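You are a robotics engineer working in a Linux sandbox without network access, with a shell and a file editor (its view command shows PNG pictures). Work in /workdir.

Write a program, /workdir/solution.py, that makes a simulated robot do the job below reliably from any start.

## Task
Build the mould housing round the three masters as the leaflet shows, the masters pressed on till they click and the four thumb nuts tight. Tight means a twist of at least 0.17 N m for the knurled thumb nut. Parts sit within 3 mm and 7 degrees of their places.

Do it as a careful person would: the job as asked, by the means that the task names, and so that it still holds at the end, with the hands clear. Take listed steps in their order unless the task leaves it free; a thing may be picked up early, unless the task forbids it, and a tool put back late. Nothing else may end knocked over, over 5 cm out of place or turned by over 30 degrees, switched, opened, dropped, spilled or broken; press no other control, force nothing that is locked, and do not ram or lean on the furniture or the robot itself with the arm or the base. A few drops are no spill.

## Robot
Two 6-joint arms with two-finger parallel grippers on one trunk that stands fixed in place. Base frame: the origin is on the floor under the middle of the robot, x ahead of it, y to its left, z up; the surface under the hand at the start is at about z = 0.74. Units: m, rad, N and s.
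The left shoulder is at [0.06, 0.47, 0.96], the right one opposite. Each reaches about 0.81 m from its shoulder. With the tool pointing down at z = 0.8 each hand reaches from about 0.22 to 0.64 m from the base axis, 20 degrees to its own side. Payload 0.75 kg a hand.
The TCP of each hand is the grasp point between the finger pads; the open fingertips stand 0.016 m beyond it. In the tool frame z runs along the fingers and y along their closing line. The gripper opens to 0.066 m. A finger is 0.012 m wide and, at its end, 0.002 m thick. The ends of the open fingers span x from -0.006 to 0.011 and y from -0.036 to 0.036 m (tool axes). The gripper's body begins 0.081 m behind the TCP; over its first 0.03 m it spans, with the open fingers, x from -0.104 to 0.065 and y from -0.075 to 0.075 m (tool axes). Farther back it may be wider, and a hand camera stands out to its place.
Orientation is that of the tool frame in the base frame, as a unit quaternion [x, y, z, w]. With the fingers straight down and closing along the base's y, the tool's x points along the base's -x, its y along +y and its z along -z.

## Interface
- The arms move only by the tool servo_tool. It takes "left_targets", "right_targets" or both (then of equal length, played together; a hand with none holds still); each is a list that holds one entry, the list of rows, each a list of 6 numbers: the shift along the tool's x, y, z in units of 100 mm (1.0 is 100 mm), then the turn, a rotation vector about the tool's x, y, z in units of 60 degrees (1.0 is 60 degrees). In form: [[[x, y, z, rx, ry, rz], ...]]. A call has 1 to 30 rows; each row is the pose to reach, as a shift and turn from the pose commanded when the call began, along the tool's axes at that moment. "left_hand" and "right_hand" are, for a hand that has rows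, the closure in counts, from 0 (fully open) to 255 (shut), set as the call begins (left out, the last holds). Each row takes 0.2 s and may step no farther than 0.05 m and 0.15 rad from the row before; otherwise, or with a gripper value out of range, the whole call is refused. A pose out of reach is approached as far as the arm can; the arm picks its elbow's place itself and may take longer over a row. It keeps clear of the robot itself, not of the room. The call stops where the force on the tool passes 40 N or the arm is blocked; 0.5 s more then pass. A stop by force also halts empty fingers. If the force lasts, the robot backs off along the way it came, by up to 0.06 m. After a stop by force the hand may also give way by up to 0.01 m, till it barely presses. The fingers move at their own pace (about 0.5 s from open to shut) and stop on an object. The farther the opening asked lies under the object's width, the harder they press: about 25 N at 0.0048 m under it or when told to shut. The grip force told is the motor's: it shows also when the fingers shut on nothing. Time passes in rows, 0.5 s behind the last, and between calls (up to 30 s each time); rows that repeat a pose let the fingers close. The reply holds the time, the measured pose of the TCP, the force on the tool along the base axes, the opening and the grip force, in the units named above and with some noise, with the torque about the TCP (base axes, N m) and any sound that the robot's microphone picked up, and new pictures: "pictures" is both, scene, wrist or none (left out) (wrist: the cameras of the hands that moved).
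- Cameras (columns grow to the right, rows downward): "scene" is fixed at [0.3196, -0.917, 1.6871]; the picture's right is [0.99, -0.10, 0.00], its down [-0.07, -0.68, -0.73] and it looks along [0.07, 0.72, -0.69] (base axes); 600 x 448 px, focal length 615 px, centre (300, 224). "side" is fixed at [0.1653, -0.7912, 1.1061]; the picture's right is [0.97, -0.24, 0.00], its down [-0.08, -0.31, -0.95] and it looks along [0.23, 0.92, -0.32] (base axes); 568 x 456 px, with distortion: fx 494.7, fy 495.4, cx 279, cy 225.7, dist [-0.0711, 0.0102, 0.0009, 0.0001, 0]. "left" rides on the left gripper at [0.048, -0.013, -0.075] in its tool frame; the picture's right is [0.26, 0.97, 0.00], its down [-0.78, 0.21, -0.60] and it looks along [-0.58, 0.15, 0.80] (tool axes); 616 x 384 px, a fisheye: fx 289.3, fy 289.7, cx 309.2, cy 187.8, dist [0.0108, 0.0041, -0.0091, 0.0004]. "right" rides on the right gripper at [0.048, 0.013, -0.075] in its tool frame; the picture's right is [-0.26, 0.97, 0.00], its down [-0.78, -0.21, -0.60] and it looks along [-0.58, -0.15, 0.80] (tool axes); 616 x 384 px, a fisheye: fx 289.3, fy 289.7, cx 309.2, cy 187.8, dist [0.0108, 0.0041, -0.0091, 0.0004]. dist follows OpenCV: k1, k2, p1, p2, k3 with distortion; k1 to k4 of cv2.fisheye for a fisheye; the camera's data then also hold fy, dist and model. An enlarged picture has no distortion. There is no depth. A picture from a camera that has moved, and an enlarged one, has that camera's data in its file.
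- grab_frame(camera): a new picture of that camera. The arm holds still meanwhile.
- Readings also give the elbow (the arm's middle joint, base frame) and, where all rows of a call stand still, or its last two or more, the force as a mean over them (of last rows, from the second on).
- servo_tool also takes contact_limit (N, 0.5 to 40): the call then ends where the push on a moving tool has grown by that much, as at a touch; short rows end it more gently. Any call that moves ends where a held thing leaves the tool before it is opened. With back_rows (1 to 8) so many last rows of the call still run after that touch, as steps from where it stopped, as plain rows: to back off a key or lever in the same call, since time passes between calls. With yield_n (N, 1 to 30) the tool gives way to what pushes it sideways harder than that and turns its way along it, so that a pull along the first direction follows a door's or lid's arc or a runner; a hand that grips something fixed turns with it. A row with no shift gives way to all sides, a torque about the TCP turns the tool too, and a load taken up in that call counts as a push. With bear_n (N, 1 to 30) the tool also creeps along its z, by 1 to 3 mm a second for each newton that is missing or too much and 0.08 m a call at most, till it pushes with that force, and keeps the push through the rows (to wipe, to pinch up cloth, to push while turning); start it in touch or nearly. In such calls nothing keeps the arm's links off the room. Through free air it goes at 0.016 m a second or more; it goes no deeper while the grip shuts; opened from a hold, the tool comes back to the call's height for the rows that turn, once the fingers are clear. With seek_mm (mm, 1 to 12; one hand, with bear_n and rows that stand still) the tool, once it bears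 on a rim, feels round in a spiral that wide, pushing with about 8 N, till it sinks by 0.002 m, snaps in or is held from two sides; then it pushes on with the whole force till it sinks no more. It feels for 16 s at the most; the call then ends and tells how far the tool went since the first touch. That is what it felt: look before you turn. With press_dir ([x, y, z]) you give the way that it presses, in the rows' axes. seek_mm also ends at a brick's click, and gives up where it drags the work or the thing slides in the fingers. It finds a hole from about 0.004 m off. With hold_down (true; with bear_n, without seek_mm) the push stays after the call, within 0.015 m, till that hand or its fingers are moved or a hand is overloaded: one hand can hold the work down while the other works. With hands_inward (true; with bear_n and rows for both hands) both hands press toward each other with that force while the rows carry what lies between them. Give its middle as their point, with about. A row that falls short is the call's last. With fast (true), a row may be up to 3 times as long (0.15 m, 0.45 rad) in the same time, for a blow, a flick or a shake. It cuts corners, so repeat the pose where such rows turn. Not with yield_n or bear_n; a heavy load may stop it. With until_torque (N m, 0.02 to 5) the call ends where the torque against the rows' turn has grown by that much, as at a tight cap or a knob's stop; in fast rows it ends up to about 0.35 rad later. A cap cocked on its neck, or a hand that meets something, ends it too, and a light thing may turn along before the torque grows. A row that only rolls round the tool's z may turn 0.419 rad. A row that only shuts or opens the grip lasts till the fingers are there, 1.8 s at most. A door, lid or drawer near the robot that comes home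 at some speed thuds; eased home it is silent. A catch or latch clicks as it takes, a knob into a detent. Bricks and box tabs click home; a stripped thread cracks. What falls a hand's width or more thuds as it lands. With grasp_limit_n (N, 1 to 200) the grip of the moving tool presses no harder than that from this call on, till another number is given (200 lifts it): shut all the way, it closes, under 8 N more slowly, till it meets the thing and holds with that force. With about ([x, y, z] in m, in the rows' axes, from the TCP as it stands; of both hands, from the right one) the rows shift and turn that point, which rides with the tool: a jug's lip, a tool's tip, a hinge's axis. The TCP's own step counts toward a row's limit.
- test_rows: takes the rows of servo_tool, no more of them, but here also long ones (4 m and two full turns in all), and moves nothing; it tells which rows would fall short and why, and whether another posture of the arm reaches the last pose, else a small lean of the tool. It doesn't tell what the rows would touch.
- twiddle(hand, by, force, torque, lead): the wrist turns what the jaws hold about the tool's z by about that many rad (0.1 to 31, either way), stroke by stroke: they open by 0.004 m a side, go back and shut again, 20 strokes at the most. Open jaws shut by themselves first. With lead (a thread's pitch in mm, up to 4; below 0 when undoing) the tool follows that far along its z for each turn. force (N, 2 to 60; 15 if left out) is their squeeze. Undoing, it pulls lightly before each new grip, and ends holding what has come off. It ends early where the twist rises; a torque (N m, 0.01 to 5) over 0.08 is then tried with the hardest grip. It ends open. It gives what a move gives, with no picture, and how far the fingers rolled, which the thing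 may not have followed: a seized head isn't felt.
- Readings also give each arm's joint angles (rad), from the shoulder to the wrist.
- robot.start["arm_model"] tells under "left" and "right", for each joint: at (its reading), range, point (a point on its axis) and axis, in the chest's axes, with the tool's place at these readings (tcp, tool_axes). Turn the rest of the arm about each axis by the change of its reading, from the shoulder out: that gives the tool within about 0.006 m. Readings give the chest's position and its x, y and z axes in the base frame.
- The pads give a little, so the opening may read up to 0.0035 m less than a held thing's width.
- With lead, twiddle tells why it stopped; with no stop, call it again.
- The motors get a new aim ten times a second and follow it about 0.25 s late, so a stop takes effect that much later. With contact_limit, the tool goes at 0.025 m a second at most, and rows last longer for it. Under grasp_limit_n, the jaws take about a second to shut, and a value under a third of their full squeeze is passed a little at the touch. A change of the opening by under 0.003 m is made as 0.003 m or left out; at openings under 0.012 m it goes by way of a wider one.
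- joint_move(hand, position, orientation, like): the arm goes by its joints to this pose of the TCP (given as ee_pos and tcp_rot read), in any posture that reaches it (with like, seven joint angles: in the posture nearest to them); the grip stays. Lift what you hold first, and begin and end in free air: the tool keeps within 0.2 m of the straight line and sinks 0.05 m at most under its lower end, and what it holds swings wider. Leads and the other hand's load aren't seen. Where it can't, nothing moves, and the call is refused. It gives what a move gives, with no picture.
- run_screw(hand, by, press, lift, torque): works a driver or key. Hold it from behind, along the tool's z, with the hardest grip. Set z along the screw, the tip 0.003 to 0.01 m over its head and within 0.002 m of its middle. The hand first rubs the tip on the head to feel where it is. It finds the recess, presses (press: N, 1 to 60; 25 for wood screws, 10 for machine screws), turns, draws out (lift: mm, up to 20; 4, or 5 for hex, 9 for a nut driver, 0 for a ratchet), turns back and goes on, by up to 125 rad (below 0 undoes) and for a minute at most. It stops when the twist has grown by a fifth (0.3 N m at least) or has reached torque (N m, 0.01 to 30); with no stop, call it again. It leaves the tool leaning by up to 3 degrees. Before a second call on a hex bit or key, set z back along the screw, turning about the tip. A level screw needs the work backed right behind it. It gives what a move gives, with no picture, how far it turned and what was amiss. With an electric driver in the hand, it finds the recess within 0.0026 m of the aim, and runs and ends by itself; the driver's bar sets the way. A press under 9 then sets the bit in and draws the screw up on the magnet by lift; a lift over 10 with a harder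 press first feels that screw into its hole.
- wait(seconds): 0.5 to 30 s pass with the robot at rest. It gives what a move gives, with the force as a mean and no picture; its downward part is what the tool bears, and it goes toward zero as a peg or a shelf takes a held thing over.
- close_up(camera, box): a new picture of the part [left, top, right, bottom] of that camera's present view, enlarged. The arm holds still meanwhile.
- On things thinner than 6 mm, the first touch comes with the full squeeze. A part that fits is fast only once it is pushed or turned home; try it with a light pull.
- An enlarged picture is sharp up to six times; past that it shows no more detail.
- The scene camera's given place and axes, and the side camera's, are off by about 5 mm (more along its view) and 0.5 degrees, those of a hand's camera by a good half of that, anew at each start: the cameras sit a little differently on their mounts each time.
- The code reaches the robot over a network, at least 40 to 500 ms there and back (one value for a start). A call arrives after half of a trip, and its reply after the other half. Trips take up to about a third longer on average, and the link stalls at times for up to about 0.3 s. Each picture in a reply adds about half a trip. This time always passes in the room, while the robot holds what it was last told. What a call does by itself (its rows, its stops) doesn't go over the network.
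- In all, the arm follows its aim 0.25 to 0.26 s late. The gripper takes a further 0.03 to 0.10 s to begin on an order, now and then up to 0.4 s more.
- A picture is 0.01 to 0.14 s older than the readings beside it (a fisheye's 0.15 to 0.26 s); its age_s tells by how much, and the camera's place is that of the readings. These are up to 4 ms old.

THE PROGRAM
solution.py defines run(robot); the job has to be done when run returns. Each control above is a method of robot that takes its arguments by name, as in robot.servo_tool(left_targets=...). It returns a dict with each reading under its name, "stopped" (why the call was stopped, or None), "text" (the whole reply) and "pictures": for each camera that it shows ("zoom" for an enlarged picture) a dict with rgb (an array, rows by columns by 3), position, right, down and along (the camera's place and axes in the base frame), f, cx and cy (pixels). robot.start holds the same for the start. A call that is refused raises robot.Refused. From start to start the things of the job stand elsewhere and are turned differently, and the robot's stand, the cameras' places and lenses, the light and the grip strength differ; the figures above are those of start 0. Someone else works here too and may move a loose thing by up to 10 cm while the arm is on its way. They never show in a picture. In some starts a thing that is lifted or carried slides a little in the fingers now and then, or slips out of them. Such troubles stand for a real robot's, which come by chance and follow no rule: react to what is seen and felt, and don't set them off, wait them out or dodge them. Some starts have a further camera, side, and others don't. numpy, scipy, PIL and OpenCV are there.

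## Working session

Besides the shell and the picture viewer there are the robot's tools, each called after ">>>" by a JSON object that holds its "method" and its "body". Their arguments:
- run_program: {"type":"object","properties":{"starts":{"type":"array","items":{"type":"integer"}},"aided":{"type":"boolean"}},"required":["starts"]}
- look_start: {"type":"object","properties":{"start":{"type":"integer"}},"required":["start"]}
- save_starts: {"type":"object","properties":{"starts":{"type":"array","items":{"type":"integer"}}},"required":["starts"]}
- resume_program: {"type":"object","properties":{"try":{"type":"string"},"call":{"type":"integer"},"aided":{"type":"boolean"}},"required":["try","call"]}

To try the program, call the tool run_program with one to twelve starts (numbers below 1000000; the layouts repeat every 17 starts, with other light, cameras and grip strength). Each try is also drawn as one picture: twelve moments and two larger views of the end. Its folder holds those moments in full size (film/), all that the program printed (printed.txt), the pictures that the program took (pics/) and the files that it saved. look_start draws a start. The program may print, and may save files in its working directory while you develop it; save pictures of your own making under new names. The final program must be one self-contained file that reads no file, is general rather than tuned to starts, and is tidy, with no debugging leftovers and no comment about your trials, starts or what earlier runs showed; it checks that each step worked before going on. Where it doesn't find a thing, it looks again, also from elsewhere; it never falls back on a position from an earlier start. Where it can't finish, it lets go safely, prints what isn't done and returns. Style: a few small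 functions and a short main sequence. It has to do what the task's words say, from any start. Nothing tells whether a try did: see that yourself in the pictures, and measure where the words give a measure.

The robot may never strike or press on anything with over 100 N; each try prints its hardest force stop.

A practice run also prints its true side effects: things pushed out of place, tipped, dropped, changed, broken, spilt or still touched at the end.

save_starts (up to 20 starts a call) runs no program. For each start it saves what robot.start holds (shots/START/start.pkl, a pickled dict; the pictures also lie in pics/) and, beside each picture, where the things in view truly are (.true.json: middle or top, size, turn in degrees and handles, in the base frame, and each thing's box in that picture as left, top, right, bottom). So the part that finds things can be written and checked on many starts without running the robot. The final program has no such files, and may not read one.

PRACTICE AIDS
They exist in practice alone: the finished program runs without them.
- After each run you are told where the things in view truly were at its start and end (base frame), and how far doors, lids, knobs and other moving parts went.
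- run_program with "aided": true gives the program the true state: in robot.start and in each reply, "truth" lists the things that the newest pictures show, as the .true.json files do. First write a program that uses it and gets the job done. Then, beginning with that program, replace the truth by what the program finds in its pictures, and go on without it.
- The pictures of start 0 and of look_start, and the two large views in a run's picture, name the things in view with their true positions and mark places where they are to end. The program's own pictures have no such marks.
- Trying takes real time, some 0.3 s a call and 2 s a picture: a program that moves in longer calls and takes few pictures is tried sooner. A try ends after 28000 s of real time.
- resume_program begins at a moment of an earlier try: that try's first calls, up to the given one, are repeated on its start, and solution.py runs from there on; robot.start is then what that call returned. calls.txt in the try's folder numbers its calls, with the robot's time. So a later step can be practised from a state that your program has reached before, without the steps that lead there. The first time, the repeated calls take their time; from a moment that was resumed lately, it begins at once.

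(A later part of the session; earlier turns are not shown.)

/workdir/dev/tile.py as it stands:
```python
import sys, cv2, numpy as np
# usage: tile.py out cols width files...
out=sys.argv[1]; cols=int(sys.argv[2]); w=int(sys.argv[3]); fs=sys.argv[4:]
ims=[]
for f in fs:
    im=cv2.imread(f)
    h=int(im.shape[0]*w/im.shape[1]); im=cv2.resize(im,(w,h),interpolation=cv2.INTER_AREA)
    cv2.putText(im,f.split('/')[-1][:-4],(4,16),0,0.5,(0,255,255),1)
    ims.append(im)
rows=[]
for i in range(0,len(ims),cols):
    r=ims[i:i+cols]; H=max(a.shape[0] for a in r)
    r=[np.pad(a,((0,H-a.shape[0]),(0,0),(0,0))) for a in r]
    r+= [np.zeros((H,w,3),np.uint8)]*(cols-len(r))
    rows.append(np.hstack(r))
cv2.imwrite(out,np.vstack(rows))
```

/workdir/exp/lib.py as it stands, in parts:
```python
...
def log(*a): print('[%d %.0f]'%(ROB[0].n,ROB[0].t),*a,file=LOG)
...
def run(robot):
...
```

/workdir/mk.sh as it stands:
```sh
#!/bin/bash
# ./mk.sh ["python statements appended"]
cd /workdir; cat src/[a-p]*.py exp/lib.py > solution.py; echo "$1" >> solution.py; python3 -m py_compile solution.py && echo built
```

>>> {"method": "run_program", "body": {"starts": [0,3,8,10,16,11]}}

```text
start 0: the program ran to its end; ended at 832 s after 476 calls; force stops 1, the hardest at 40 N; side effects: none; picture: runs/025_start0/film.png
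truly, at the start (base frame, m): slotted corner post middle [0.373, 0.266, 0.775], turned -26.0 degrees; slotted corner post middle [0.422, 0.323, 0.775], turned -89.0 degrees; slotted corner post middle [0.337, 0.173, 0.775], turned -44.0 degrees; slotted corner post middle [0.256, 0.027, 0.752], turned 28.0 degrees; long acrylic wall middle [0.55, -0.185, 0.773], turned -90.0 degrees; long acrylic wall middle [0.495, -0.185, 0.773], turned -90.0 degrees; short acrylic wall middle [0.44, -0.185, 0.773], turned -90.0 degrees; short acrylic wall middle [0.385, -0.185, 0.773], turned -90.0 degrees; black clamp frame middle [0.51, 0.27, 0.766], turned -90.0 degrees; orange egg master middle [0.339, -0.024, 0.762], turned -140.0 degrees; purple crystal master middle [0.363, 0.125, 0.762], turned -96.0 degrees; red cone master middle [0.375, 0.028, 0.759], turned -31.0 degrees; knurled thumb nut middle [0.441, -0.086, 0.757], turned -24.0 degrees; knurled thumb nut middle [0.38, -0.097, 0.757], turned 117.0 degrees; knurled thumb nut middle [0.487, -0.296, 0.757], turned 159.0 degrees; knurled thumb nut middle [0.364, -0.339, 0.746], turned -122.0 degrees
truly, at the end (base frame, m): slotted corner post middle [0.373, 0.266, 0.775], turned -26.0 degrees; slotted corner post middle [0.422, 0.323, 0.775], turned -89.0 degrees; slotted corner post middle [0.337, 0.173, 0.775], turned -43.0 degrees; slotted corner post middle [0.256, 0.027, 0.752], turned 28.0 degrees; long acrylic wall middle [0.55, -0.185, 0.773], turned -90.0 degrees; long acrylic wall middle [0.495, -0.185, 0.773], turned -90.0 degrees; short acrylic wall middle [0.44, -0.185, 0.773], turned -90.0 degrees; short acrylic wall middle [0.385, -0.185, 0.773], turned -90.0 degrees; black clamp frame middle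 [0.51, 0.27, 0.766], turned -90.0 degrees; orange egg master middle [0.469, 0.082, 0.78], turned -161.0 degrees; purple crystal master middle [0.459, 0.056, 0.783], turned -99.0 degrees; red cone master middle [0.374, 0.028, 0.759], turned -31.0 degrees; knurled thumb nut middle [0.441, -0.086, 0.757], turned -23.0 degrees; knurled thumb nut middle [0.38, -0.097, 0.757], turned 117.0 degrees; knurled thumb nut middle [0.487, -0.296, 0.757], turned 159.0 degrees; knurled thumb nut middle [0.364, -0.339, 0.746], turned -122.0 degrees
Mishap: the egg is not seen in its place
Mishap: the crystal is not where it was
Mishap: the crystal is not seen in the hand
Mishap: the crystal does not click
Mishap: the crystal does not click
Mishap: the crystal does not click
GAVE UP at 1
calls 476 time 832 cpu 60

start 3: the program ran to its end; ended at 1019 s after 606 calls; force stops 0; side effects: none; picture: runs/025_start3/film.png
truly, at the start (base frame, m): slotted corner post middle [0.535, 0.431, 0.752], turned -7.0 degrees; slotted corner post middle [0.403, 0.249, 0.775], turned -35.0 degrees; slotted corner post middle [0.438, 0.421, 0.752], turned -166.0 degrees; slotted corner post middle [0.301, -0.02, 0.752], turned -173.0 degrees; long acrylic wall middle [0.6, -0.185, 0.773], turned -90.0 degrees; long acrylic wall middle [0.545, -0.185, 0.773], turned -90.0 degrees; short acrylic wall middle [0.49, -0.185, 0.773], turned -90.0 degrees; short acrylic wall middle [0.435, -0.185, 0.773], turned -90.0 degrees; black clamp frame middle [0.56, 0.27, 0.766], turned -90.0 degrees; orange egg master middle [0.385, 0.02, 0.768], turned -90.0 degrees; purple crystal master middle [0.403, 0.095, 0.762], turned -105.0 degrees; red cone master middle [0.426, -0.035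, 0.759], turned -97.0 degrees; knurled thumb nut middle [0.623, -0.083, 0.757], turned -76.0 degrees; knurled thumb nut middle [0.347, -0.17, 0.757], turned -142.0 degrees; knurled thumb nut middle [0.394, -0.289, 0.757], turned -1.0 degrees; knurled thumb nut middle [0.459, -0.281, 0.757], turned 32.0 degrees
truly, at the end (base frame, m): slotted corner post middle [0.535, 0.431, 0.752], turned -7.0 degrees; slotted corner post middle [0.403, 0.249, 0.775], turned -35.0 degrees; slotted corner post middle [0.438, 0.421, 0.752], turned -166.0 degrees; slotted corner post middle [0.301, -0.02, 0.752], turned -173.0 degrees; long acrylic wall middle [0.6, -0.185, 0.773], turned -90.0 degrees; long acrylic wall middle [0.545, -0.185, 0.773], turned -90.0 degrees; short acrylic wall middle [0.49, -0.185, 0.773], turned -90.0 degrees; short acrylic wall middle [0.435, -0.185, 0.773], turned -90.0 degrees; black clamp frame middle [0.56, 0.27, 0.766], turned -90.0 degrees; orange egg master middle [0.518, 0.081, 0.78], turned -50.0 degrees; purple crystal master middle [0.518, 0.041, 0.781], turned -145.0 degrees; red cone master middle [0.518, 0.001, 0.781], turned -125.0 degrees; knurled thumb nut middle [0.623, -0.083, 0.757], turned -76.0 degrees; knurled thumb nut middle [0.347, -0.17, 0.757], turned -142.0 degrees; knurled thumb nut middle [0.394, -0.289, 0.757], turned -1.0 degrees; knurled thumb nut middle [0.459, -0.281, 0.757], turned 32.0 degrees
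Mishap: the egg is not where it was
Mishap: the egg is not seen in its place
Mishap: the crystal does not click
Mishap: the crystal does not click
Mishap: the crystal does not click
DONE
calls 606 time 1018 cpu 61

start 8: the program ran to its end; ended at 583 s after 388 calls; force stops 0; side effects: mh egg on the floor; picture: runs/025_start8/film.png
truly, at the start (base frame, m): slotted corner post middle [0.637, 0.194, 0.752], turned -94.0 degrees; slotted corner post middle [0.294, 0.094, 0.775], turned -17.0 degrees; slotted corner post middle [0.311, 0.04, 0.775], turned 80.0 degrees; slotted corner post middle [0.336, 0.364, 0.775], turned 101.0 degrees; long acrylic wall middle [0.55, -0.185, 0.773], turned -90.0 degrees; long acrylic wall middle [0.495, -0.185, 0.773], turned -90.0 degrees; short acrylic wall middle [0.44, -0.185, 0.773], turned -90.0 degrees; short acrylic wall middle [0.385, -0.185, 0.773], turned -90.0 degrees; black clamp frame middle [0.51, 0.27, 0.766], turned -90.0 degrees; orange egg master middle [0.366, 0.006, 0.762], turned 113.0 degrees; purple crystal master middle [0.354, 0.125, 0.762], turned 62.0 degrees; red cone master middle [0.362, 0.074, 0.759], turned 85.0 degrees; knurled thumb nut middle [0.598, 0.12, 0.752], turned 98.0 degrees; knurled thumb nut middle [0.385, -0.096, 0.757], turned -150.0 degrees; knurled thumb nut middle [0.461, -0.31, 0.749], turned 8.0 degrees; knurled thumb nut middle [0.344, -0.342, 0.746], turned -92.0 degrees
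truly, at the end (base frame, m): slotted corner post middle [0.637, 0.194, 0.752], turned -94.0 degrees; slotted corner post middle [0.294, 0.094, 0.775], turned -17.0 degrees; slotted corner post middle [0.311, 0.04, 0.775], turned 80.0 degrees; slotted corner post middle [0.336, 0.364, 0.775], turned 101.0 degrees; long acrylic wall middle [0.55, -0.185, 0.773], turned -90.0 degrees; long acrylic wall middle [0.495, -0.185, 0.773], turned -90.0 degrees; short acrylic wall middle [0.44, -0.185, 0.773], turned -90.0 degrees; short acrylic wall middle [0.385, -0.185, 0.773], turned -90.0 degrees; black clamp frame middle [0.51, 0.27, 0.766], turned -90.0 degrees; orange egg master middle [0.049, 0.504, 0.012], turned -108.0 degrees; purple crystal master middle [0.354, 0.125, 0.762], turned 62.0 degrees; red cone master middle [0.362, 0.074, 0.759], turned 85.0 degrees; knurled thumb nut middle [0.598, 0.12, 0.752], turned 98.0 degrees; knurled thumb nut middle [0.385, -0.096, 0.757], turned -150.0 degrees; knurled thumb nut middle [0.461, -0.31, 0.749], turned 8.0 degrees; knurled thumb nut middle [0.344, -0.342, 0.746], turned -92.0 degrees
Mishap: the egg is not where it was
Mishap: no egg is found
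Mishap: the left arm was stopped on its way
Mishap: no egg is found
Mishap: no egg is found
GAVE UP at 0
calls 388 time 583 cpu 79

start 10: the program ran to its end; ended at 590 s after 391 calls; force stops 0; side effects: none; picture: runs/025_start10/film.png
truly, at the start (base frame, m): slotted corner post middle [0.429, 0.287, 0.775], turned 68.0 degrees; slotted corner post middle [0.365, 0.237, 0.764], turned 160.0 degrees; slotted corner post middle [0.429, 0.422, 0.775], turned 147.0 degrees; slotted corner post middle [0.463, 0.471, 0.752], turned -153.0 degrees; long acrylic wall middle [0.65, -0.135, 0.773], turned -90.0 degrees; long acrylic wall middle [0.595, -0.135, 0.773], turned -90.0 degrees; short acrylic wall middle [0.54, -0.135, 0.773], turned -90.0 degrees; short acrylic wall middle [0.485, -0.135, 0.773], turned -90.0 degrees; black clamp frame middle [0.61, 0.32, 0.766], turned -90.0 degrees; orange egg master middle [0.441, 0.027, 0.763], turned -76.0 degrees; purple crystal master middle [0.438, 0.085, 0.762], turned -78.0 degrees; red cone master middle [0.435, 0.13, 0.769], turned -90.0 degrees; knurled thumb nut middle [0.393, 0.001, 0.757], turned -31.0 degrees; knurled thumb nut middle [0.45, -0.098, 0.757], turned 81.0 degrees; knurled thumb nut middle [0.509, -0.295, 0.746], turned 7.0 degrees; knurled thumb nut middle [0.451, -0.222, 0.757], turned 158.0 degrees
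truly, at the end (base frame, m): slotted corner post middle [0.429, 0.287, 0.775], turned 68.0 degrees; slotted corner post middle [0.365, 0.237, 0.764], turned 160.0 degrees; slotted corner post middle [0.429, 0.422, 0.775], turned 147.0 degrees; slotted corner post middle [0.463, 0.471, 0.752], turned -153.0 degrees; long acrylic wall middle [0.65, -0.135, 0.773], turned -90.0 degrees; long acrylic wall middle [0.595, -0.135, 0.773], turned -90.0 degrees; short acrylic wall middle [0.54, -0.135, 0.773], turned -90.0 degrees; short acrylic wall middle [0.485, -0.135, 0.773], turned -90.0 degrees; black clamp frame middle [0.61, 0.32, 0.766], turned -90.0 degrees; orange egg master middle [0.57, 0.13, 0.78], turned -103.0 degrees; purple crystal master middle [0.57, 0.09, 0.781], turned -152.0 degrees; red cone master middle [0.57, 0.05, 0.781], turned -67.0 degrees; knurled thumb nut middle [0.393, 0.001, 0.757], turned -31.0 degrees; knurled thumb nut middle [0.45, -0.098, 0.757], turned 81.0 degrees; knurled thumb nut middle [0.509, -0.295, 0.746], turned 7.0 degrees; knurled thumb nut middle [0.451, -0.222, 0.757], turned 158.0 degrees
Mishap: the egg is not seen in its place
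DONE
calls 391 time 590 cpu 39

start 16: the program ran to its end; ended at 895 s after 446 calls; force stops 0; side effects: none; picture: runs/025_start16/film.png
truly, at the start (base frame, m): slotted corner post middle [0.463, 0.266, 0.775], turned 27.0 degrees; slotted corner post middle [0.435, 0.482, 0.752], turned -99.0 degrees; slotted corner post middle [0.502, 0.424, 0.775], turned -18.0 degrees; slotted corner post middle [0.425, 0.325, 0.775], turned 106.0 degrees; long acrylic wall middle [0.65, -0.135, 0.773], turned -90.0 degrees; long acrylic wall middle [0.595, -0.135, 0.773], turned -90.0 degrees; short acrylic wall middle [0.54, -0.135, 0.773], turned -90.0 degrees; short acrylic wall middle [0.485, -0.135, 0.773], turned -90.0 degrees; black clamp frame middle [0.61, 0.32, 0.766], turned -90.0 degrees; orange egg master middle [0.435, 0.07, 0.768], turned -90.0 degrees; purple crystal master middle [0.435, 0.19, 0.769], turned -90.0 degrees; red cone master middle [0.478, -0.001, 0.759], turned -63.0 degrees; knurled thumb nut middle [0.666, 0.129, 0.757], turned -105.0 degrees; knurled thumb nut middle [0.396, 0.071, 0.757], turned -5.0 degrees; knurled thumb nut middle [0.462, -0.276, 0.746], turned 132.0 degrees; knurled thumb nut middle [0.602, -0.262, 0.752], turned -17.0 degrees
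truly, at the end (base frame, m): slotted corner post middle [0.463, 0.266, 0.775], turned 27.0 degrees; slotted corner post middle [0.435, 0.482, 0.752], turned -99.0 degrees; slotted corner post middle [0.502, 0.424, 0.775], turned -18.0 degrees; slotted corner post middle [0.425, 0.325, 0.775], turned 106.0 degrees; long acrylic wall middle [0.65, -0.135, 0.773], turned -90.0 degrees; long acrylic wall middle [0.595, -0.135, 0.773], turned -90.0 degrees; short acrylic wall middle [0.54, -0.135, 0.773], turned -90.0 degrees; short acrylic wall middle [0.485, -0.135, 0.773], turned -90.0 degrees; black clamp frame middle [0.61, 0.32, 0.766], turned -90.0 degrees; orange egg master middle [0.569, 0.131, 0.78], turned -135.0 degrees; purple crystal master middle [0.569, 0.091, 0.781], turned -30.0 degrees; red cone master middle [0.474, -0.003, 0.759], turned -114.0 degrees; knurled thumb nut middle [0.666, 0.129, 0.757], turned -105.0 degrees; knurled thumb nut middle [0.396, 0.071, 0.757], turned -5.0 degrees; knurled thumb nut middle [0.462, -0.276, 0.746], turned 132.0 degrees; knurled thumb nut middle [0.602, -0.262, 0.752], turned -17.0 degrees
Mishap: the egg is not seen in its place
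Mishap: the egg does not click
Mishap: the egg does not click
Mishap: no way is found to take the cone to its place
Mishap: no way is found to take the cone to its place
Mishap: no way is found to take the cone to its place
Mishap: no way is found to take the cone to its place
Mishap: no way is found to take the cone to its place
GAVE UP at 2
calls 446 time 895 cpu 65

start 11: the program ran to its end; ended at 416 s after 181 calls; force stops 0; side effects: none; picture: runs/025_start11/film.png
truly, at the start (base frame, m): slotted corner post middle [0.325, 0.248, 0.775], turned 75.0 degrees; slotted corner post middle [0.384, 0.332, 0.775], turned 51.0 degrees; slotted corner post middle [0.493, 0.41, 0.752], turned -100.0 degrees; slotted corner post middle [0.422, 0.433, 0.752], turned -171.0 degrees; long acrylic wall middle [0.55, -0.185, 0.773], turned -90.0 degrees; long acrylic wall middle [0.495, -0.185, 0.773], turned -90.0 degrees; short acrylic wall middle [0.44, -0.185, 0.773], turned -90.0 degrees; short acrylic wall middle [0.385, -0.185, 0.773], turned -90.0 degrees; black clamp frame middle [0.51, 0.27, 0.766], turned -90.0 degrees; orange egg master middle [0.349, 0.02, 0.762], turned 151.0 degrees; purple crystal master middle [0.335, 0.14, 0.769], turned -90.0 degrees; red cone master middle [0.355, 0.051, 0.759], turned -124.0 degrees; knurled thumb nut middle [0.391, 0.171, 0.757], turned 41.0 degrees; knurled thumb nut middle [0.601, -0.25, 0.746], turned -10.0 degrees; knurled thumb nut middle [0.303, -0.213, 0.757], turned 1.0 degrees; knurled thumb nut middle [0.397, -0.253, 0.757], turned -65.0 degrees
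truly, at the end (base frame, m): slotted corner post middle [0.325, 0.248, 0.775], turned 75.0 degrees; slotted corner post middle [0.384, 0.332, 0.775], turned 51.0 degrees; slotted corner post middle [0.493, 0.41, 0.752], turned -100.0 degrees; slotted corner post middle [0.422, 0.433, 0.752], turned -171.0 degrees; long acrylic wall middle [0.55, -0.185, 0.773], turned -90.0 degrees; long acrylic wall middle [0.495, -0.185, 0.773], turned -90.0 degrees; short acrylic wall middle [0.44, -0.185, 0.773], turned -90.0 degrees; short acrylic wall middle [0.385, -0.185, 0.773], turned -90.0 degrees; black clamp frame middle [0.51, 0.27, 0.766], turned -90.0 degrees; orange egg master middle [0.349, 0.02, 0.762], turned 151.0 degrees; purple crystal master middle [0.335, 0.14, 0.769], turned -90.0 degrees; red cone master middle [0.355, 0.051, 0.759], turned -124.0 degrees; knurled thumb nut middle [0.391, 0.171, 0.757], turned 41.0 degrees; knurled thumb nut middle [0.601, -0.25, 0.746], turned -10.0 degrees; knurled thumb nut middle [0.303, -0.213, 0.757], turned 1.0 degrees; knurled thumb nut middle [0.397, -0.253, 0.757], turned -65.0 degrees
Mishap: no way is found to take the egg to its place
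Mishap: no way is found to take the egg to its place
Mishap: no way is found to take the egg to its place
Mishap: no way is found to take the egg to its place
Mishap: no way is found to take the egg to its place
GAVE UP at 0
calls 181 time 416 cpu 54
```

```bash
cd /workdir
cut -c1-210 runs/025_start0/log.txt
```

```text
[71 161] STOCK 15 views; missing [] cpu 33
[71 161]    frame [39, 230, 3, 0, 0]; short wall [-84, -225, 10, 0, 0]; short wall [-30, -225, 10, 0, 0]; long wall [25, -225, 10, 0, 0]; long wall [80, -225, 10, 0, 0]; egg [-130, -64, 1, 105, -172]; crystal [
[71 161] plate [469.2  41.  763.1   0.    0.    0. ] res 0.63
[71 161] === slot 0 egg
[71 161]  plan egg cost 5.9 right angle 45 cpu 33
[74 175]    1 egg  fit [-129.   -64.4   -1.   104.5 -171.9] sup 0.50 82 change [ 2.2  0.3 -0.8  0.3 -0.5 -0.2]
[89 191]    2 egg held fit [-126.7  -65.2   34.3  105.5 -172. ] sup 0.50 73 change [ 0.1 -0.6 -1.4  0.2 -0.7 -0. ]
[89 191]    seat right lean 46 [ 0.  40.  17.5]
[92 199]    3 egg held fit [  -2.2   40.2   43.4    1.1 -150.2] sup 0.52 69 change [-0.2 -0.  -0.2  0.4 -1.   0. ]
[93 199]    4 plate [-0.  -0.3 -0.   0.   0. ] sup 0.89 89
[99 206]     gate h 8.0 stray 0.44 load 3.5 w 24.0
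[111 217]     end h -2.9 stray 2.72 load 10.6 w 24.0
[118 224]    5 egg  fit [  -0.    40.4   17.4    0.2 -150. ] sup 0.27 74 change [-0.3 -0.6 -0.1  0.   0.2  0. ]
[118 224] TROUBLE seat:1866 < fill:1873 < persist:1916 the egg is not seen in its place
[149 290] STOCK 12 views; missing [] cpu 37
[149 290]    frame [39, 230, 3, 0, 0]; short wall [-85, -225, 10, 0, 0]; short wall [-30, -225, 10, 0, 0]; long wall [25, -225, 10, 0, 0]; long wall [81, -225, 10, 0, 0]; egg [2, 40, 17, 0, -149]; crystal [-108
[151 297]    6 egg  fit [   0.5   40.4   17.     0.2 -148.6] sup 0.38 84 change [ 0.8 -1.  -0.   0.2  0.  -0. ]
[162 309]     press 4 h -3.1 stray 0.24 load 9.0 w 20.7
[163 310]     press 8 h -4.5 stray 0.66 load 10.4 w 21.1
[164 311]     press 12 h -4.8 stray 1.31 load 14.0 w 20.9
[165 312]     press 16 h -7.1 stray 2.79 load 16.1 w 21.6
[166 314]     press 20 h -8.1 stray 3.37 load 18.5 w 21.9
[167 315]     heard: snap
[167 315]     press 24 h -9.4 stray 3.02 load 19.3 w 22.3
[170 320] === slot 1 crystal
[170 320]  plan crystal cost 6.3 right angle 45 cpu 39
[173 330]    7 crystal  fit [-106.9   85.     0.3   90.7  -95.9] sup 0.40 217 change [ 0.8  1.   0.1  0.7 -0.7 -0.1]
[188 346]    8 crystal held fit [-107.2   85.1   34.1   90.8  -95.5] sup 0.46 170 change [ 0.1 -0.4 -0.4  0.6 -0.1  0.3]
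[188 346]    rest right lean 45 [324.1  85.9 769.1]
[190 351]    9 crystal held fit [-144.1   49.9   70.4    2.   119.9] sup 0.46 168 change [-0.  -0.1  0.1 -0.8  0.2 -0.1]
[201 365]    10 crystal  fit [-146.5   40.9   17.8    1.7  119.7] sup 0.14 150 change [-0.6  2.1 -0.2 -1.6 -0.6 -0. ]
[201 365] TROUBLE sight_lying:1497 < put_down:1586 < carry:1841 < seat:1861 < fill:1873 < persist:1916 the crystal is not where it was
[232 433] STOCK 12 views; missing [] cpu 44
[232 433]    frame [39, 230, 3, 0, 0]; short wall [-84, -225, 10, 0, 0]; short wall [-29, -225, 10, 0, 0]; long wall [26, -225, 10, 0, 0]; long wall [81, -225, 10, 0, 0]; crystal [-145, 42, 6, 0, 121]; cone [-9
[232 433]  plan crystal cost 1.0 left angle 15 cpu 44
[235 443]    11 crystal  fit [-145.4   41.3    6.7    0.1  119.9] sup 0.53 211 change [-0.8  0.6  0.7 -0.   0.1 -1. ]
[249 457]    12 crystal held fit [-145.4   42.2   42.     0.2 -120.4] sup 0.42 133 change [ 0.4  0.2 -0.5  0.3 -0.1 -0.1]
[249 457]    seat left lean 15 [ 0.   0.  18.5]
[251 461]    13 crystal held fit [ -1.6  -0.   42.2   0.2 -60.4] sup 0.35 133 change [ 0.1 -0.  -0.1 -0.1 -0.  -0.1]
[251 461] TROUBLE inspect:1517 < bring:1569 < insert:1618 < carry:1839 < seat:1861 < fill:1873 < persist:1916 the crystal is not seen in the hand
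[293 545] STOCK 12 views; missing [] cpu 50
[293 545]    frame [39, 230, 3, 0, 0]; short wall [-85, -225, 10, 0, 0]; short wall [-30, -225, 10, 0, 0]; long wall [26, -225, 10, 0, 0]; long wall [81, -226, 10, 0, 0]; cone [-96, -12, -3, 109, 29]; nut [-90,
[293 545]  plan crystal cost 0.9 left angle 15 cpu 50
[296 557]    14 crystal  fit [-163.9  192.9    6.3    0.2   29.7] sup 0.53 209 change [-1.2 -0.9  0.3 -0.2  0.  -1.2]
[309 571]    15 crystal held fit [-161.4  192.2   42.1    0.1 -150.6] sup 0.40 146 change [-0.2  0.2  0.4 -0.2 -0.4 -0.2]
[309 571]    seat left lean 15 [ 0.   0.  18.5]
[311 576]    16 crystal held fit [ -2.6   0.4  42.3   0.8 -60.2] sup 0.37 146 change [ 0.4  0.1 -0.6 -0.2  0.4 -0.1]
[312 576]    17 plate [0.  0.2 0.  0.  0.1] sup 0.77 144
[320 585]     gate h 5.2 stray 0.33 load 1.8 w 21.4
[329 593]     end h 0.4 stray 1.22 load 7.2 w 21.4
[336 600]    18 crystal  fit [  0.4   0.5  18.9   0.3 -58.9] sup 0.48 211 change [-0.1  0.4  0.4 -0.1  0.3  1. ]
[339 604]    19 crystal  fit [  0.3   0.4  18.9   0.3 -58.8] sup 0.49 215 change [ 0.1 -0.1  0.  -0.  -0.   0.1]
[351 617]     press 4 h 1.0 stray 0.39 load 6.2 w 14.5
[352 618]     press 8 h 0.6 stray 2.00 load 9.4 w 14.6
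[353 619]     press 12 h -0.1 stray 2.24 load 12.7 w 14.8
[354 620]     press 16 h -0.5 stray 2.16 load 14.5 w 15.1
[355 622]     press 20 h -0.7 stray 2.59 load 19.3 w 15.5
[356 623]     press 24 h -1.1 stray 3.01 load 22.0 w 15.8
[357 624]     press 28 h -1.1 stray 3.59 load 26.1 w 15.8
[358 625]     press 32 h -1.2 stray 3.61 load 29.9 w 15.8
[359 626]     press 36 h -1.1 stray 4.01 load 31.7 w 15.8
[362 631] TROUBLE fill:1877 < persist:1916 the crystal does not click
[395 699] STOCK 12 views; missing [] cpu 55
[395 699]    frame [39, 231, 3, 0, 0]; short wall [-84, -225, 10, 0, 0]; short wall [-29, -225, 10, 0, 0]; long wall [26, -225, 10, 0, 0]; long wall [81, -225, 10, 0, 0]; cone [-96, -12, -3, 109, 29]; nut [-90,
[397 706]    20 crystal  fit [  0.3   0.2  18.9   0.4 -67.4] sup 0.42 218 change [ 0.2 -0.1  0.  -0.1  0.  -8.6]
[412 722]     press 4 h -3.8 stray 3.98 load 8.5 w 15.0
[413 724]     press 8 h -9.3 stray 0.93 load 10.5 w 14.6
[414 725]     press 12 h -9.7 stray 0.82 load 13.2 w 14.8
[415 726]     press 16 h -9.3 stray 1.88 load 17.3 w 15.0
[416 727]     press 20 h -9.4 stray 2.39 load 20.8 w 15.0
[417 728]     press 24 h -9.8 stray 2.03 load 21.9 w 15.1
[418 729]     press 28 h -11.5 stray 3.81 load 24.9 w 15.8
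[419 731]     press 32 h -11.9 stray 3.92 load 26.6 w 16.0
[420 732]     press 36 h -12.3 stray 3.65 load 29.4 w 16.2
[421 734]    STOP servo_tool stopped in row 4 (left hand): the held thing left the tool; the commanded pose is now the measured one ['stopped in row 4 (left hand): the held thing left the tool; the commanded po
[423 737] TROUBLE fill:1877 < persist:1916 the crystal does not click
[454 801] STOCK 12 views; missing [] cpu 60
[454 801]    frame [39, 230, 3, 0, 0]; short wall [-85, -225, 10, 0, 0]; short wall [-30, -225, 10, 0, 0]; long wall [25, -225, 10, 0, 0]; long wall [80, -225, 10, 0, 0]; cone [-96, -12, -3, 109, 29]; nut [-90,
[456 808]    21 crystal  fit [  0.2  -0.6  18.9   0.4 -67. ] sup 0.02 216 change [ 0.7 -0.5 -0.   0.  -0.   0.4]
[465 818]     press 4 h -3.1 stray 1.61 load 6.9 w 13.6
[466 819]     press 8 h -3.1 stray 3.12 load 9.5 w 13.4
[467 820]     press 12 h -3.2 stray 3.42 load 12.6 w 13.4
[468 821]     press 16 h -3.2 stray 3.36 load 16.9 w 13.4
[469 822]     press 20 h -3.3 stray 3.34 load 19.4 w 13.3
[470 824]     press 24 h -3.5 stray 3.32 load 21.1 w 12.8
[471 825]     press 28 h -3.6 stray 3.33 load 27.0 w 12.8
[472 826]     press 32 h -3.6 stray 3.27 load 31.4 w 12.8
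[473 827]    STOP servo_tool stopped in row 2 (left hand): the force on the tool passed its limit at 40 N (the readings are from after the stop); the commanded pose is now the measured one ['stops so far: 1, th
[476 832] TROUBLE fill:1877 < persist:1916 the crystal does not click
[476 832] GAVE UP too many mishaps
```

```bash
cd /workdir && cat > dev/lg.sh <<'E'
#!/bin/bash
# compact log: dev/lg.sh RUN [from-call] [to-call]
awk -v a=${2:-0} -v b=${3:-999999} '{n=substr($1,2)+0; if(n>=a&&n<=b) print}' /workdir/runs/$1/log.txt | grep -v '\]    frame \[' | sed -E 's/^\[([0-9]+) [0-9]+\] +/\1 /; s/\[ +/[/g; s/ +/ /g; s/\. / /g; s/ \]/]/g; s/ cpu [0-9]+//; s/ < fill:.*persist:[0-9]+//; s/; the commanded.*//' | cut -c1-170
E
chmod +x dev/lg.sh; cd runs/025_start0; python3 ../../dev/tile.py ../../out/t.jpg 6 330 s00[1-35-9].jpg s01[0-689].jpg s02[01].jpg
```

```text
(no output)
```

View /workdir/out/t.jpg

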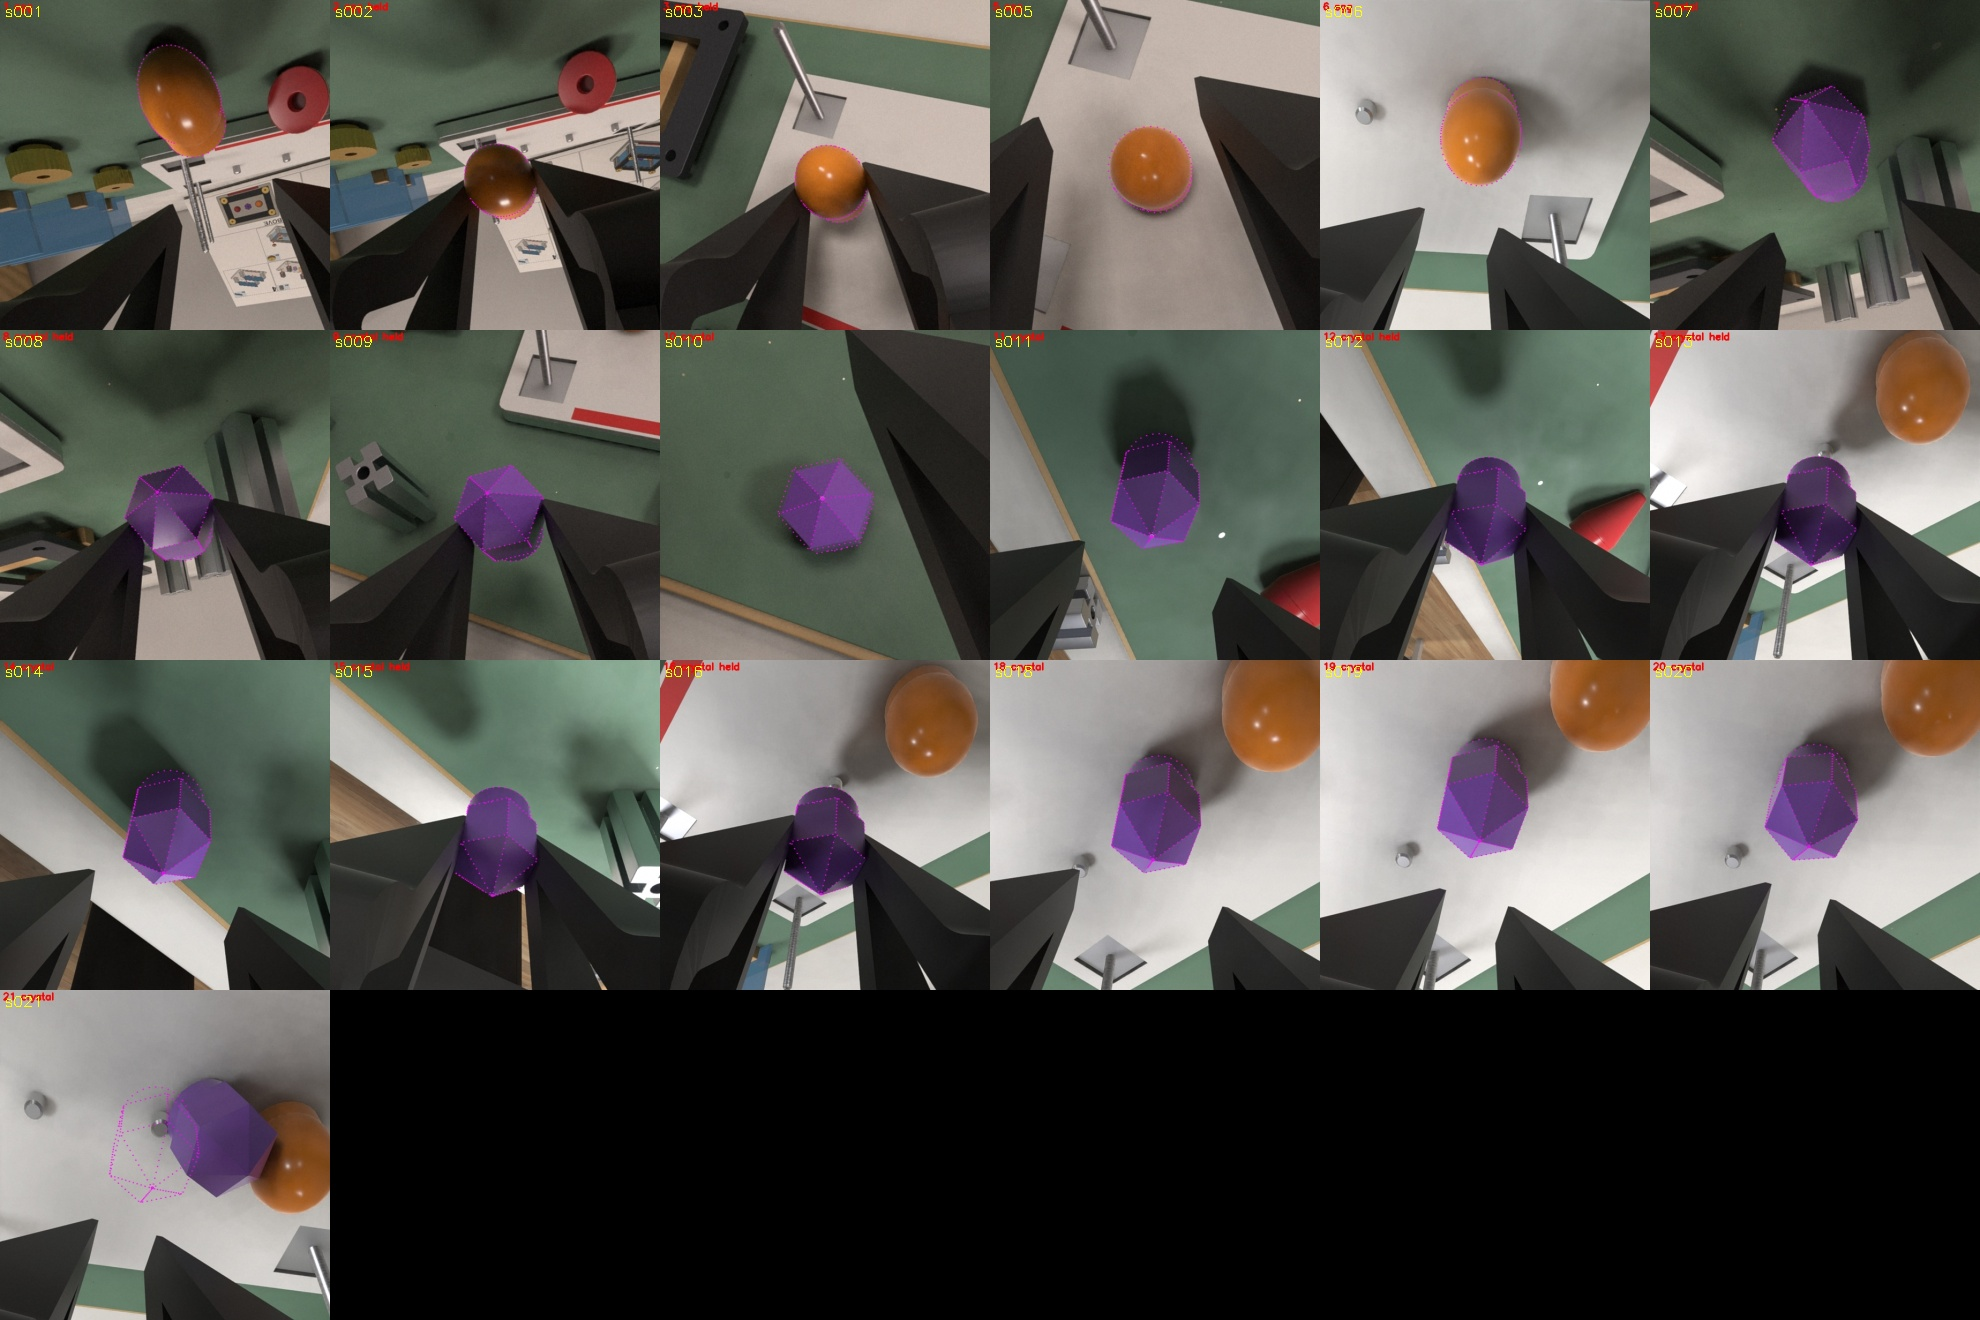

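```bash
cd /workdir && for s in 3 10 16; do echo "#### $s"; dev/lg.sh 025_start$s | grep -v -E 'plate|STOCK' | awk '/press/{printf "%s%s/h%s/s%s/L%s/w%s ", (p?"":$1" press "),$3,$5,$7,$9,$11; p=1; next} {if(p)print ""; p=0; sub(/change.*/,""); print}'; done
```

```text
#### 3
70 === slot 0 egg
70 plan egg cost 1.2 left angle 15
73 1 egg fit [-135.1 -20.1 5 0 0.1] sup 0.00 61 
73 TROUBLE sight_lying:1497 < pick:1540 < carry:1832 < seat:1861 the egg is not where it was
103 plan egg cost 1.2 left angle 15
105 2 egg fit [-105.3 -17.3 3.6 0.9 -2] sup 0.73 54 
122 3 egg held fit [-104.3 -16.4 39.4 0.9 103.1] sup 0.62 53 
122 seat left lean 15 [0 40 17.5]
125 4 egg held fit [-1.8 38.9 38.3 1.3 165.2] sup 0.52 55 
137 gate h 3.0 stray 0.21 load 0.6 w 24.0
149 end h -2.3 stray 5.00 load 11.1 w 23.2
156 6 egg fit [-0 40 17.4 0.1 164.8] sup 0.27 64 
156 TROUBLE seat:1866 the egg is not seen in its place
188 7 egg fit [0.7 40.3 16.9 0.3 166.3] sup 0.34 88 
197 press 4/h-1.9/s0.73/L7.1/w18.9 8/h-2.0/s0.72/L11.0/w18.9 12/h-2.0/s1.06/L14.4/w18.9 16/h-2.1/s1.36/L18.8/w18.9 
201 heard: snap
201 press 20/h-2.9/s1.26/L20.4/w18.9 
204 === slot 1 crystal
204 plan crystal cost 7.1 right angle 45
207 8 crystal fit [-117.8 55.3 -0.4 90.7 -105.5] sup 0.37 215 
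221 9 crystal held fit [-120.3 56 30.6 90.9 -105.5] sup 0.40 166 
221 rest right lean 46 [376.4 31.1 766.7]
223 10 crystal held fit [-142.2 -3.5 26.7 0.7 104.4] sup 0.47 163 
237 11 crystal fit [-144.5 -4.2 6.4 0.3 105.2] sup 0.41 159 
237 plan crystal cost 1.6 left angle 15
241 12 crystal fit [-144 -5.4 6.9 1.4 105.3] sup 0.42 150 
257 13 crystal held fit [-142.8 -6.1 44.2 0.6 165.7] sup 0.45 132 
257 seat left lean 15 [0 0 18.5]
260 14 crystal held fit [-0.1 -1.4 44.2 0.4 119.6] sup 0.47 132 
274 gate h 3.1 stray 0.96 load -0.4 w 21.3
279 end h 3.4 stray 0.49 load 0.1 w 21.3
284 16 crystal held fit [0.3 0.2 44.2 0.1 120] sup 0.47 130 
294 gate h 2.7 stray 0.08 load 0.9 w 21.3
300 end h 0.7 stray 0.20 load 0.3 w 21.3
308 18 crystal fit [-0.7 0.1 18.6 0.3 120.2] sup 0.41 150 
310 19 crystal fit [-0.7 -0 18.6 0.2 120.1] sup 0.45 88 
332 press 4/h1.1/s3.37/L12.3/w14.9 8/h1.1/s2.81/L16.2/w14.9 12/h1.0/s2.89/L18.5/w14.9 16/h0.9/s2.83/L21.0/w14.9 20/h0.8/s2.60/L26.5/w15.1 24/h0.8/s2.50/L29.4/w15.1 28/h0.8/s2.23/L33.6/w14.9 
341 TROUBLE fill:1877 < persist:1916 the crystal does not click
372 20 crystal fit [-1.1 -1.3 18.6 0.4 118.7] sup 0.09 179 
385 press 4/h2.0/s1.98/L6.5/w13.5 8/h1.9/s2.64/L10.0/w13.5 12/h1.6/s2.89/L13.5/w13.8 16/h1.7/s3.85/L16.3/w14.3 20/h1.1/s4.74/L20.6/w14.6 24/h0.8/s5.50/L24.9/w15.4 
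391 STOP servo_tool stopped in row 4 (left hand): the held thing left the tool
393 TROUBLE fill:1877 < persist:1916 the crystal does not click
425 21 crystal fit [-1.1 -0.4 18.7 0.2 123.2] sup 0.15 204 
437 press 4/h1.8/s0.80/L6.7/w14.3 8/h1.6/s1.14/L10.2/w14.3 12/h1.2/s2.10/L12.8/w14.6 16/h1.0/s2.49/L15.9/w15.1 20/h0.8/s3.39/L20.4/w15.4 24/h0.8/s3.66/L23.8/w15.4 28/h0.5/s3.88/L26.3/w15.7 32/h0.4/s4.16/L30.8/w15.7 36/h0.4/s4.35/L32.9/w15.9 
446 STOP servo_tool stopped in row 5 (left hand): the held thing left the tool
448 TROUBLE fill:1877 < persist:1916 the crystal does not click
481 22 crystal fit [-0.8 1.7 18.7 0.2 124.5] sup 0.41 182 
490 heard: snap
498 === slot 2 cone
498 plan cone cost 11.7 right angle 100
501 23 cone fit [-95.4 -74.9 -4.6 109.2 -60.5] sup 0.79 80 
515 24 cone held fit [-97.9 -75.1 26.9 107.9 -61.1] sup 0.80 61 
515 rest right lean 10 [374.7 -228.9 757.5]
517 25 cone held fit [-145.5 -261.9 16.3 109.1 166.3] sup 0.78 61 
531 26 cone fit [-144.6 -263.6 -4.4 108 168.4] sup 0.77 81 
531 plan cone cost 7.5 right angle 60
533 27 cone fit [-145 -263.1 -4.8 107.7 168.1] sup 0.84 81 
547 28 cone held fit [-145.6 -261.2 26.9 106.4 170.7] sup 0.77 61 
547 seat right lean 59 [0 -40 18.5]
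549 29 cone held fit [-3.1 -35.5 45.6 0.7 31.2] sup 0.73 60 
561 gate h 6.9 stray 1.26 load 1.8 w 22.7
570 end h -0.1 stray 1.84 load -0.6 w 22.7
578 31 cone fit [-0.2 -37.9 18.2 0.1 29.4] sup 0.56 101 
580 32 cone fit [-1.6 -38.4 18.1 0.4 29.4] sup 0.41 111 
594 press 4/h-3.2/s1.70/L8.2/w15.7 8/h-4.1/s1.16/L11.2/w15.9 12/h-4.6/s0.59/L12.7/w15.9 16/h-4.4/s0.38/L15.1/w15.9 20/h-4.5/s0.45/L18.3/w15.9 24/h-4.8/s0.45/L18.2/w16.5 
600 heard: snap
600 press 28/h-14.5/s9.72/L27.4/w18.6 
606 DONE
#### 10
65 === slot 0 egg
65 plan egg cost 7.9 right angle 60
67 1 egg fit [-129.3 -61.8 -1.2 105 -76.8] sup 0.63 84 
83 2 egg held fit [-128.1 -61.2 35.2 104.6 -76.2] sup 0.60 64 
83 rest right lean 48 [457.5 28.2 769.2]
85 3 egg held fit [-113.6 -53.1 26.6 13.1 -165.1] sup 0.64 60 
99 4 egg fit [-118.8 -57.7 3.9 0.4 -164.6] sup 0.48 74 
99 plan egg cost 1.5 left angle 15
103 5 egg fit [-119.3 -58.4 2.8 0.3 -164.5] sup 0.71 59 
117 6 egg held fit [-119.4 -57.8 36.1 0.9 105.4] sup 0.67 46 
117 seat left lean 15 [0 40 17.5]
120 7 egg held fit [-0.8 38.4 43 0.3 165.1] sup 0.49 46 
134 gate h 3.8 stray 1.12 load 0.9 w 23.8
142 end h -1.9 stray 0.19 load 4.7 w 23.8
150 9 egg fit [-0.7 40.4 17.5 0 165] sup 0.30 61 
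150 TROUBLE seat:1866 the egg is not seen in its place
182 10 egg fit [1.2 40.1 17 0.3 165.9] sup 0.30 80 
194 press 4/h-3.5/s1.25/L9.2/w20.4 8/h-4.3/s0.79/L10.3/w20.7 12/h-5.9/s1.51/L14.6/w21.6 16/h-6.3/s1.73/L15.4/w21.6 
198 heard: snap
198 press 20/h-13.2/s7.05/L17.8/w23.5 
201 === slot 1 crystal
201 plan crystal cost 8.8 right angle 45
204 11 crystal fit [-131.5 -5.3 -0.3 90.6 -78.1] sup 0.46 210 
219 12 crystal held fit [-131.5 -5.8 32.6 90.7 -78] sup 0.54 155 
219 rest right lean 45 [417.8 58.6 768.1]
221 13 crystal held fit [-154.5 -24.6 25.6 0.3 120] sup 0.57 154 
234 14 crystal fit [-154.2 -23.6 7 0.3 120] sup 0.44 154 
234 plan crystal cost 2.2 left angle 30
238 15 crystal fit [-154.3 -24 6.8 0.5 120] sup 0.44 135 
252 16 crystal held fit [-154.6 -25 38.3 0.9 -180] sup 0.39 118 
252 seat left lean 29 [0 0 18.5]
254 17 crystal held fit [-1.2 1.8 40.9 0.3 -180] sup 0.36 118 
268 gate h 6.2 stray 1.64 load 1.1 w 21.3
280 end h -0.4 stray 0.88 load 4.6 w 21.3
288 19 crystal fit [-0.2 0.2 18.5 0.1 179.7] sup 0.40 135 
290 20 crystal fit [-0.2 0.1 18.5 0.1 179.8] sup 0.37 86 
300 heard: snap
310 === slot 2 cone
310 plan cone cost 3.3 left angle 30
312 21 cone fit [-135.2 39.5 5.3 0.1 -2.6] sup 0.65 111 
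328 22 cone held fit [-136.4 38.7 38.9 0.6 -93] sup 0.66 84 
328 seat left lean 30 [0 -40 18.5]
330 23 cone held fit [-0.2 -38.1 40.6 2.1 -74.9] sup 0.65 84 
345 gate h 6.8 stray 0.36 load 0.9 w 23.2
358 end h -0.4 stray 1.80 load 3.3 w 23.2
365 25 cone fit [-0.5 -40.3 18.2 0.2 -75.1] sup 0.47 111 
367 26 cone fit [-0.3 -39.7 18.2 0.3 -75.1] sup 0.45 112 
381 press 4/h-0.4/s0.33/L5.3/w14.3 8/h-0.2/s1.66/L8.0/w14.3 12/h-0.4/s1.88/L12.8/w14.3 16/h-0.7/s2.46/L14.2/w14.3 
385 heard: snap
385 press 20/h-0.7/s2.74/L16.2/w14.0 
391 DONE
#### 16
65 === slot 0 egg
65 plan egg cost 1.2 left angle 15
68 1 egg fit [-135.6 -21.2 3.7 1.1 -2.4] sup 0.74 61 
85 2 egg held fit [-137.3 -20.9 36.2 1.7 162.4] sup 0.71 45 
85 seat left lean 16 [0 40 17.5]
88 3 egg held fit [1.3 39 42.4 0.8 119.7] sup 0.61 45 
101 gate h 5.4 stray 1.23 load 0.2 w 23.4
112 end h -2.1 stray 0.39 load 3.5 w 23.4
120 5 egg fit [-1.1 40.4 17.5 0.1 120] sup 0.32 60 
120 TROUBLE seat:1866 the egg is not seen in its place
155 short wall [-85, -225, 10, 0, 0]; short wall [-30, -225, 10, 0, 0]; long wall [25, -225, 10, 0, 0]; long wall [80, -225, 10, 0, 0]; egg [1, 40, 17, 0, 121]; crystal [
157 6 egg fit [0.5 40.5 17 0.3 121.1] sup 0.34 87 
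170 press 4/h-2.6/s1.36/L5.4/w20.2 8/h-4.0/s1.19/L8.6/w20.7 12/h-5.5/s1.79/L12.1/w21.5 16/h-6.2/s2.53/L14.0/w21.7 20/h-10.1/s5.55/L16.1/w23.1 
177 TROUBLE fill:1877 < persist:1916 the egg does not click
206 short wall [-86, -225, 10, 0, 0]; short wall [-30, -225, 10, 0, 0]; long wall [24, -225, 10, 0, 0]; long wall [79, -225, 10, 0, 0]; crystal [-135, 100, 6, 0, 2]; cone
208 7 egg fit [0.3 40.9 17 0.2 121.1] sup 0.33 91 
220 press 4/h-3.4/s1.29/L6.3/w20.5 8/h-4.6/s0.86/L7.9/w20.8 12/h-5.1/s0.96/L11.4/w21.1 16/h-6.2/s1.57/L14.1/w21.6 20/h-7.4/s2.23/L14.7/w22.1 24/h-10.6/s5.18/L18.5/w23.4 
228 TROUBLE fill:1877 < persist:1916 the egg does not click
257 short wall [-86, -225, 10, 0, 0]; short wall [-30, -225, 10, 0, 0]; long wall [24, -225, 10, 0, 0]; long wall [80, -225, 10, 0, 0]; crystal [-136, 100, 6, 0, 2]; cone
259 8 egg fit [0.2 40.9 17 0.3 121.1] sup 0.32 95 
271 press 4/h-3.0/s1.08/L6.2/w20.2 8/h-5.3/s0.80/L9.9/w21.1 12/h-7.0/s0.91/L13.5/w21.7 16/h-7.6/s1.22/L15.0/w21.7 
275 heard: snap
275 press 20/h-8.6/s1.17/L15.9/w21.8 
278 === slot 1 crystal
278 plan crystal cost 1.6 left angle 15
280 9 crystal fit [-136.4 99.3 7.1 0.4 -0.1] sup 0.51 148 
294 10 crystal held fit [-135.7 100.5 41.1 0.5 60] sup 0.45 123 
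294 seat left lean 15 [0 0 18.5]
296 11 crystal held fit [-1 0.6 43.3 0.5 119.9] sup 0.43 121 
303 gate h 6.0 stray 0.44 load 1.3 w 21.5
313 end h 0.3 stray 0.70 load 3.0 w 21.3
321 13 crystal fit [-0.3 0.3 18.7 0.3 119.7] sup 0.45 148 
323 14 crystal fit [-0.4 0.4 18.7 0.2 119.6] sup 0.39 86 
334 heard: snap
339 === slot 2 cone
339 plan cone cost inf left angle 0
339 TROUBLE carry:1842 < seat:1861 no way is found to take the cone to its place
368 short wall [-85, -225, 10, 0, 0]; short wall [-30, -225, 10, 0, 0]; long wall [24, -225, 10, 0, 0]; long wall [79, -225, 10, 0, 0]; cone [-96, -93, -3, 109, -55]; nut
368 plan cone cost inf left angle 0
368 TROUBLE carry:1842 < seat:1861 no way is found to take the cone to its place
394 short wall [-86, -225, 10, 0, 0]; short wall [-30, -225, 10, 0, 0]; long wall [24, -225, 10, 0, 0]; long wall [79, -225, 10, 0, 0]; cone [-96, -93, -3, 109, -55]; nut
394 plan cone cost inf left angle 0
394 TROUBLE carry:1842 < seat:1861 no way is found to take the cone to its place
420 short wall [-85, -225, 10, 0, 0]; short wall [-30, -225, 10, 0, 0]; long wall [25, -225, 10, 0, 0]; long wall [80, -225, 10, 0, 0]; cone [-96, -93, -3, 109, -54]; nut
420 plan cone cost inf left angle 0
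420 TROUBLE carry:1842 < seat:1861 no way is found to take the cone to its place
446 short wall [-85, -225, 10, 0, 0]; short wall [-30, -225, 10, 0, 0]; long wall [25, -225, 10, 0, 0]; long wall [80, -225, 10, 0, 0]; cone [-96, -93, -3, 109, -55]; nut
446 plan cone cost inf left angle 0
446 TROUBLE carry:1842 < seat:1861 no way is found to take the cone to its place
446 GAVE UP too many mishaps
```

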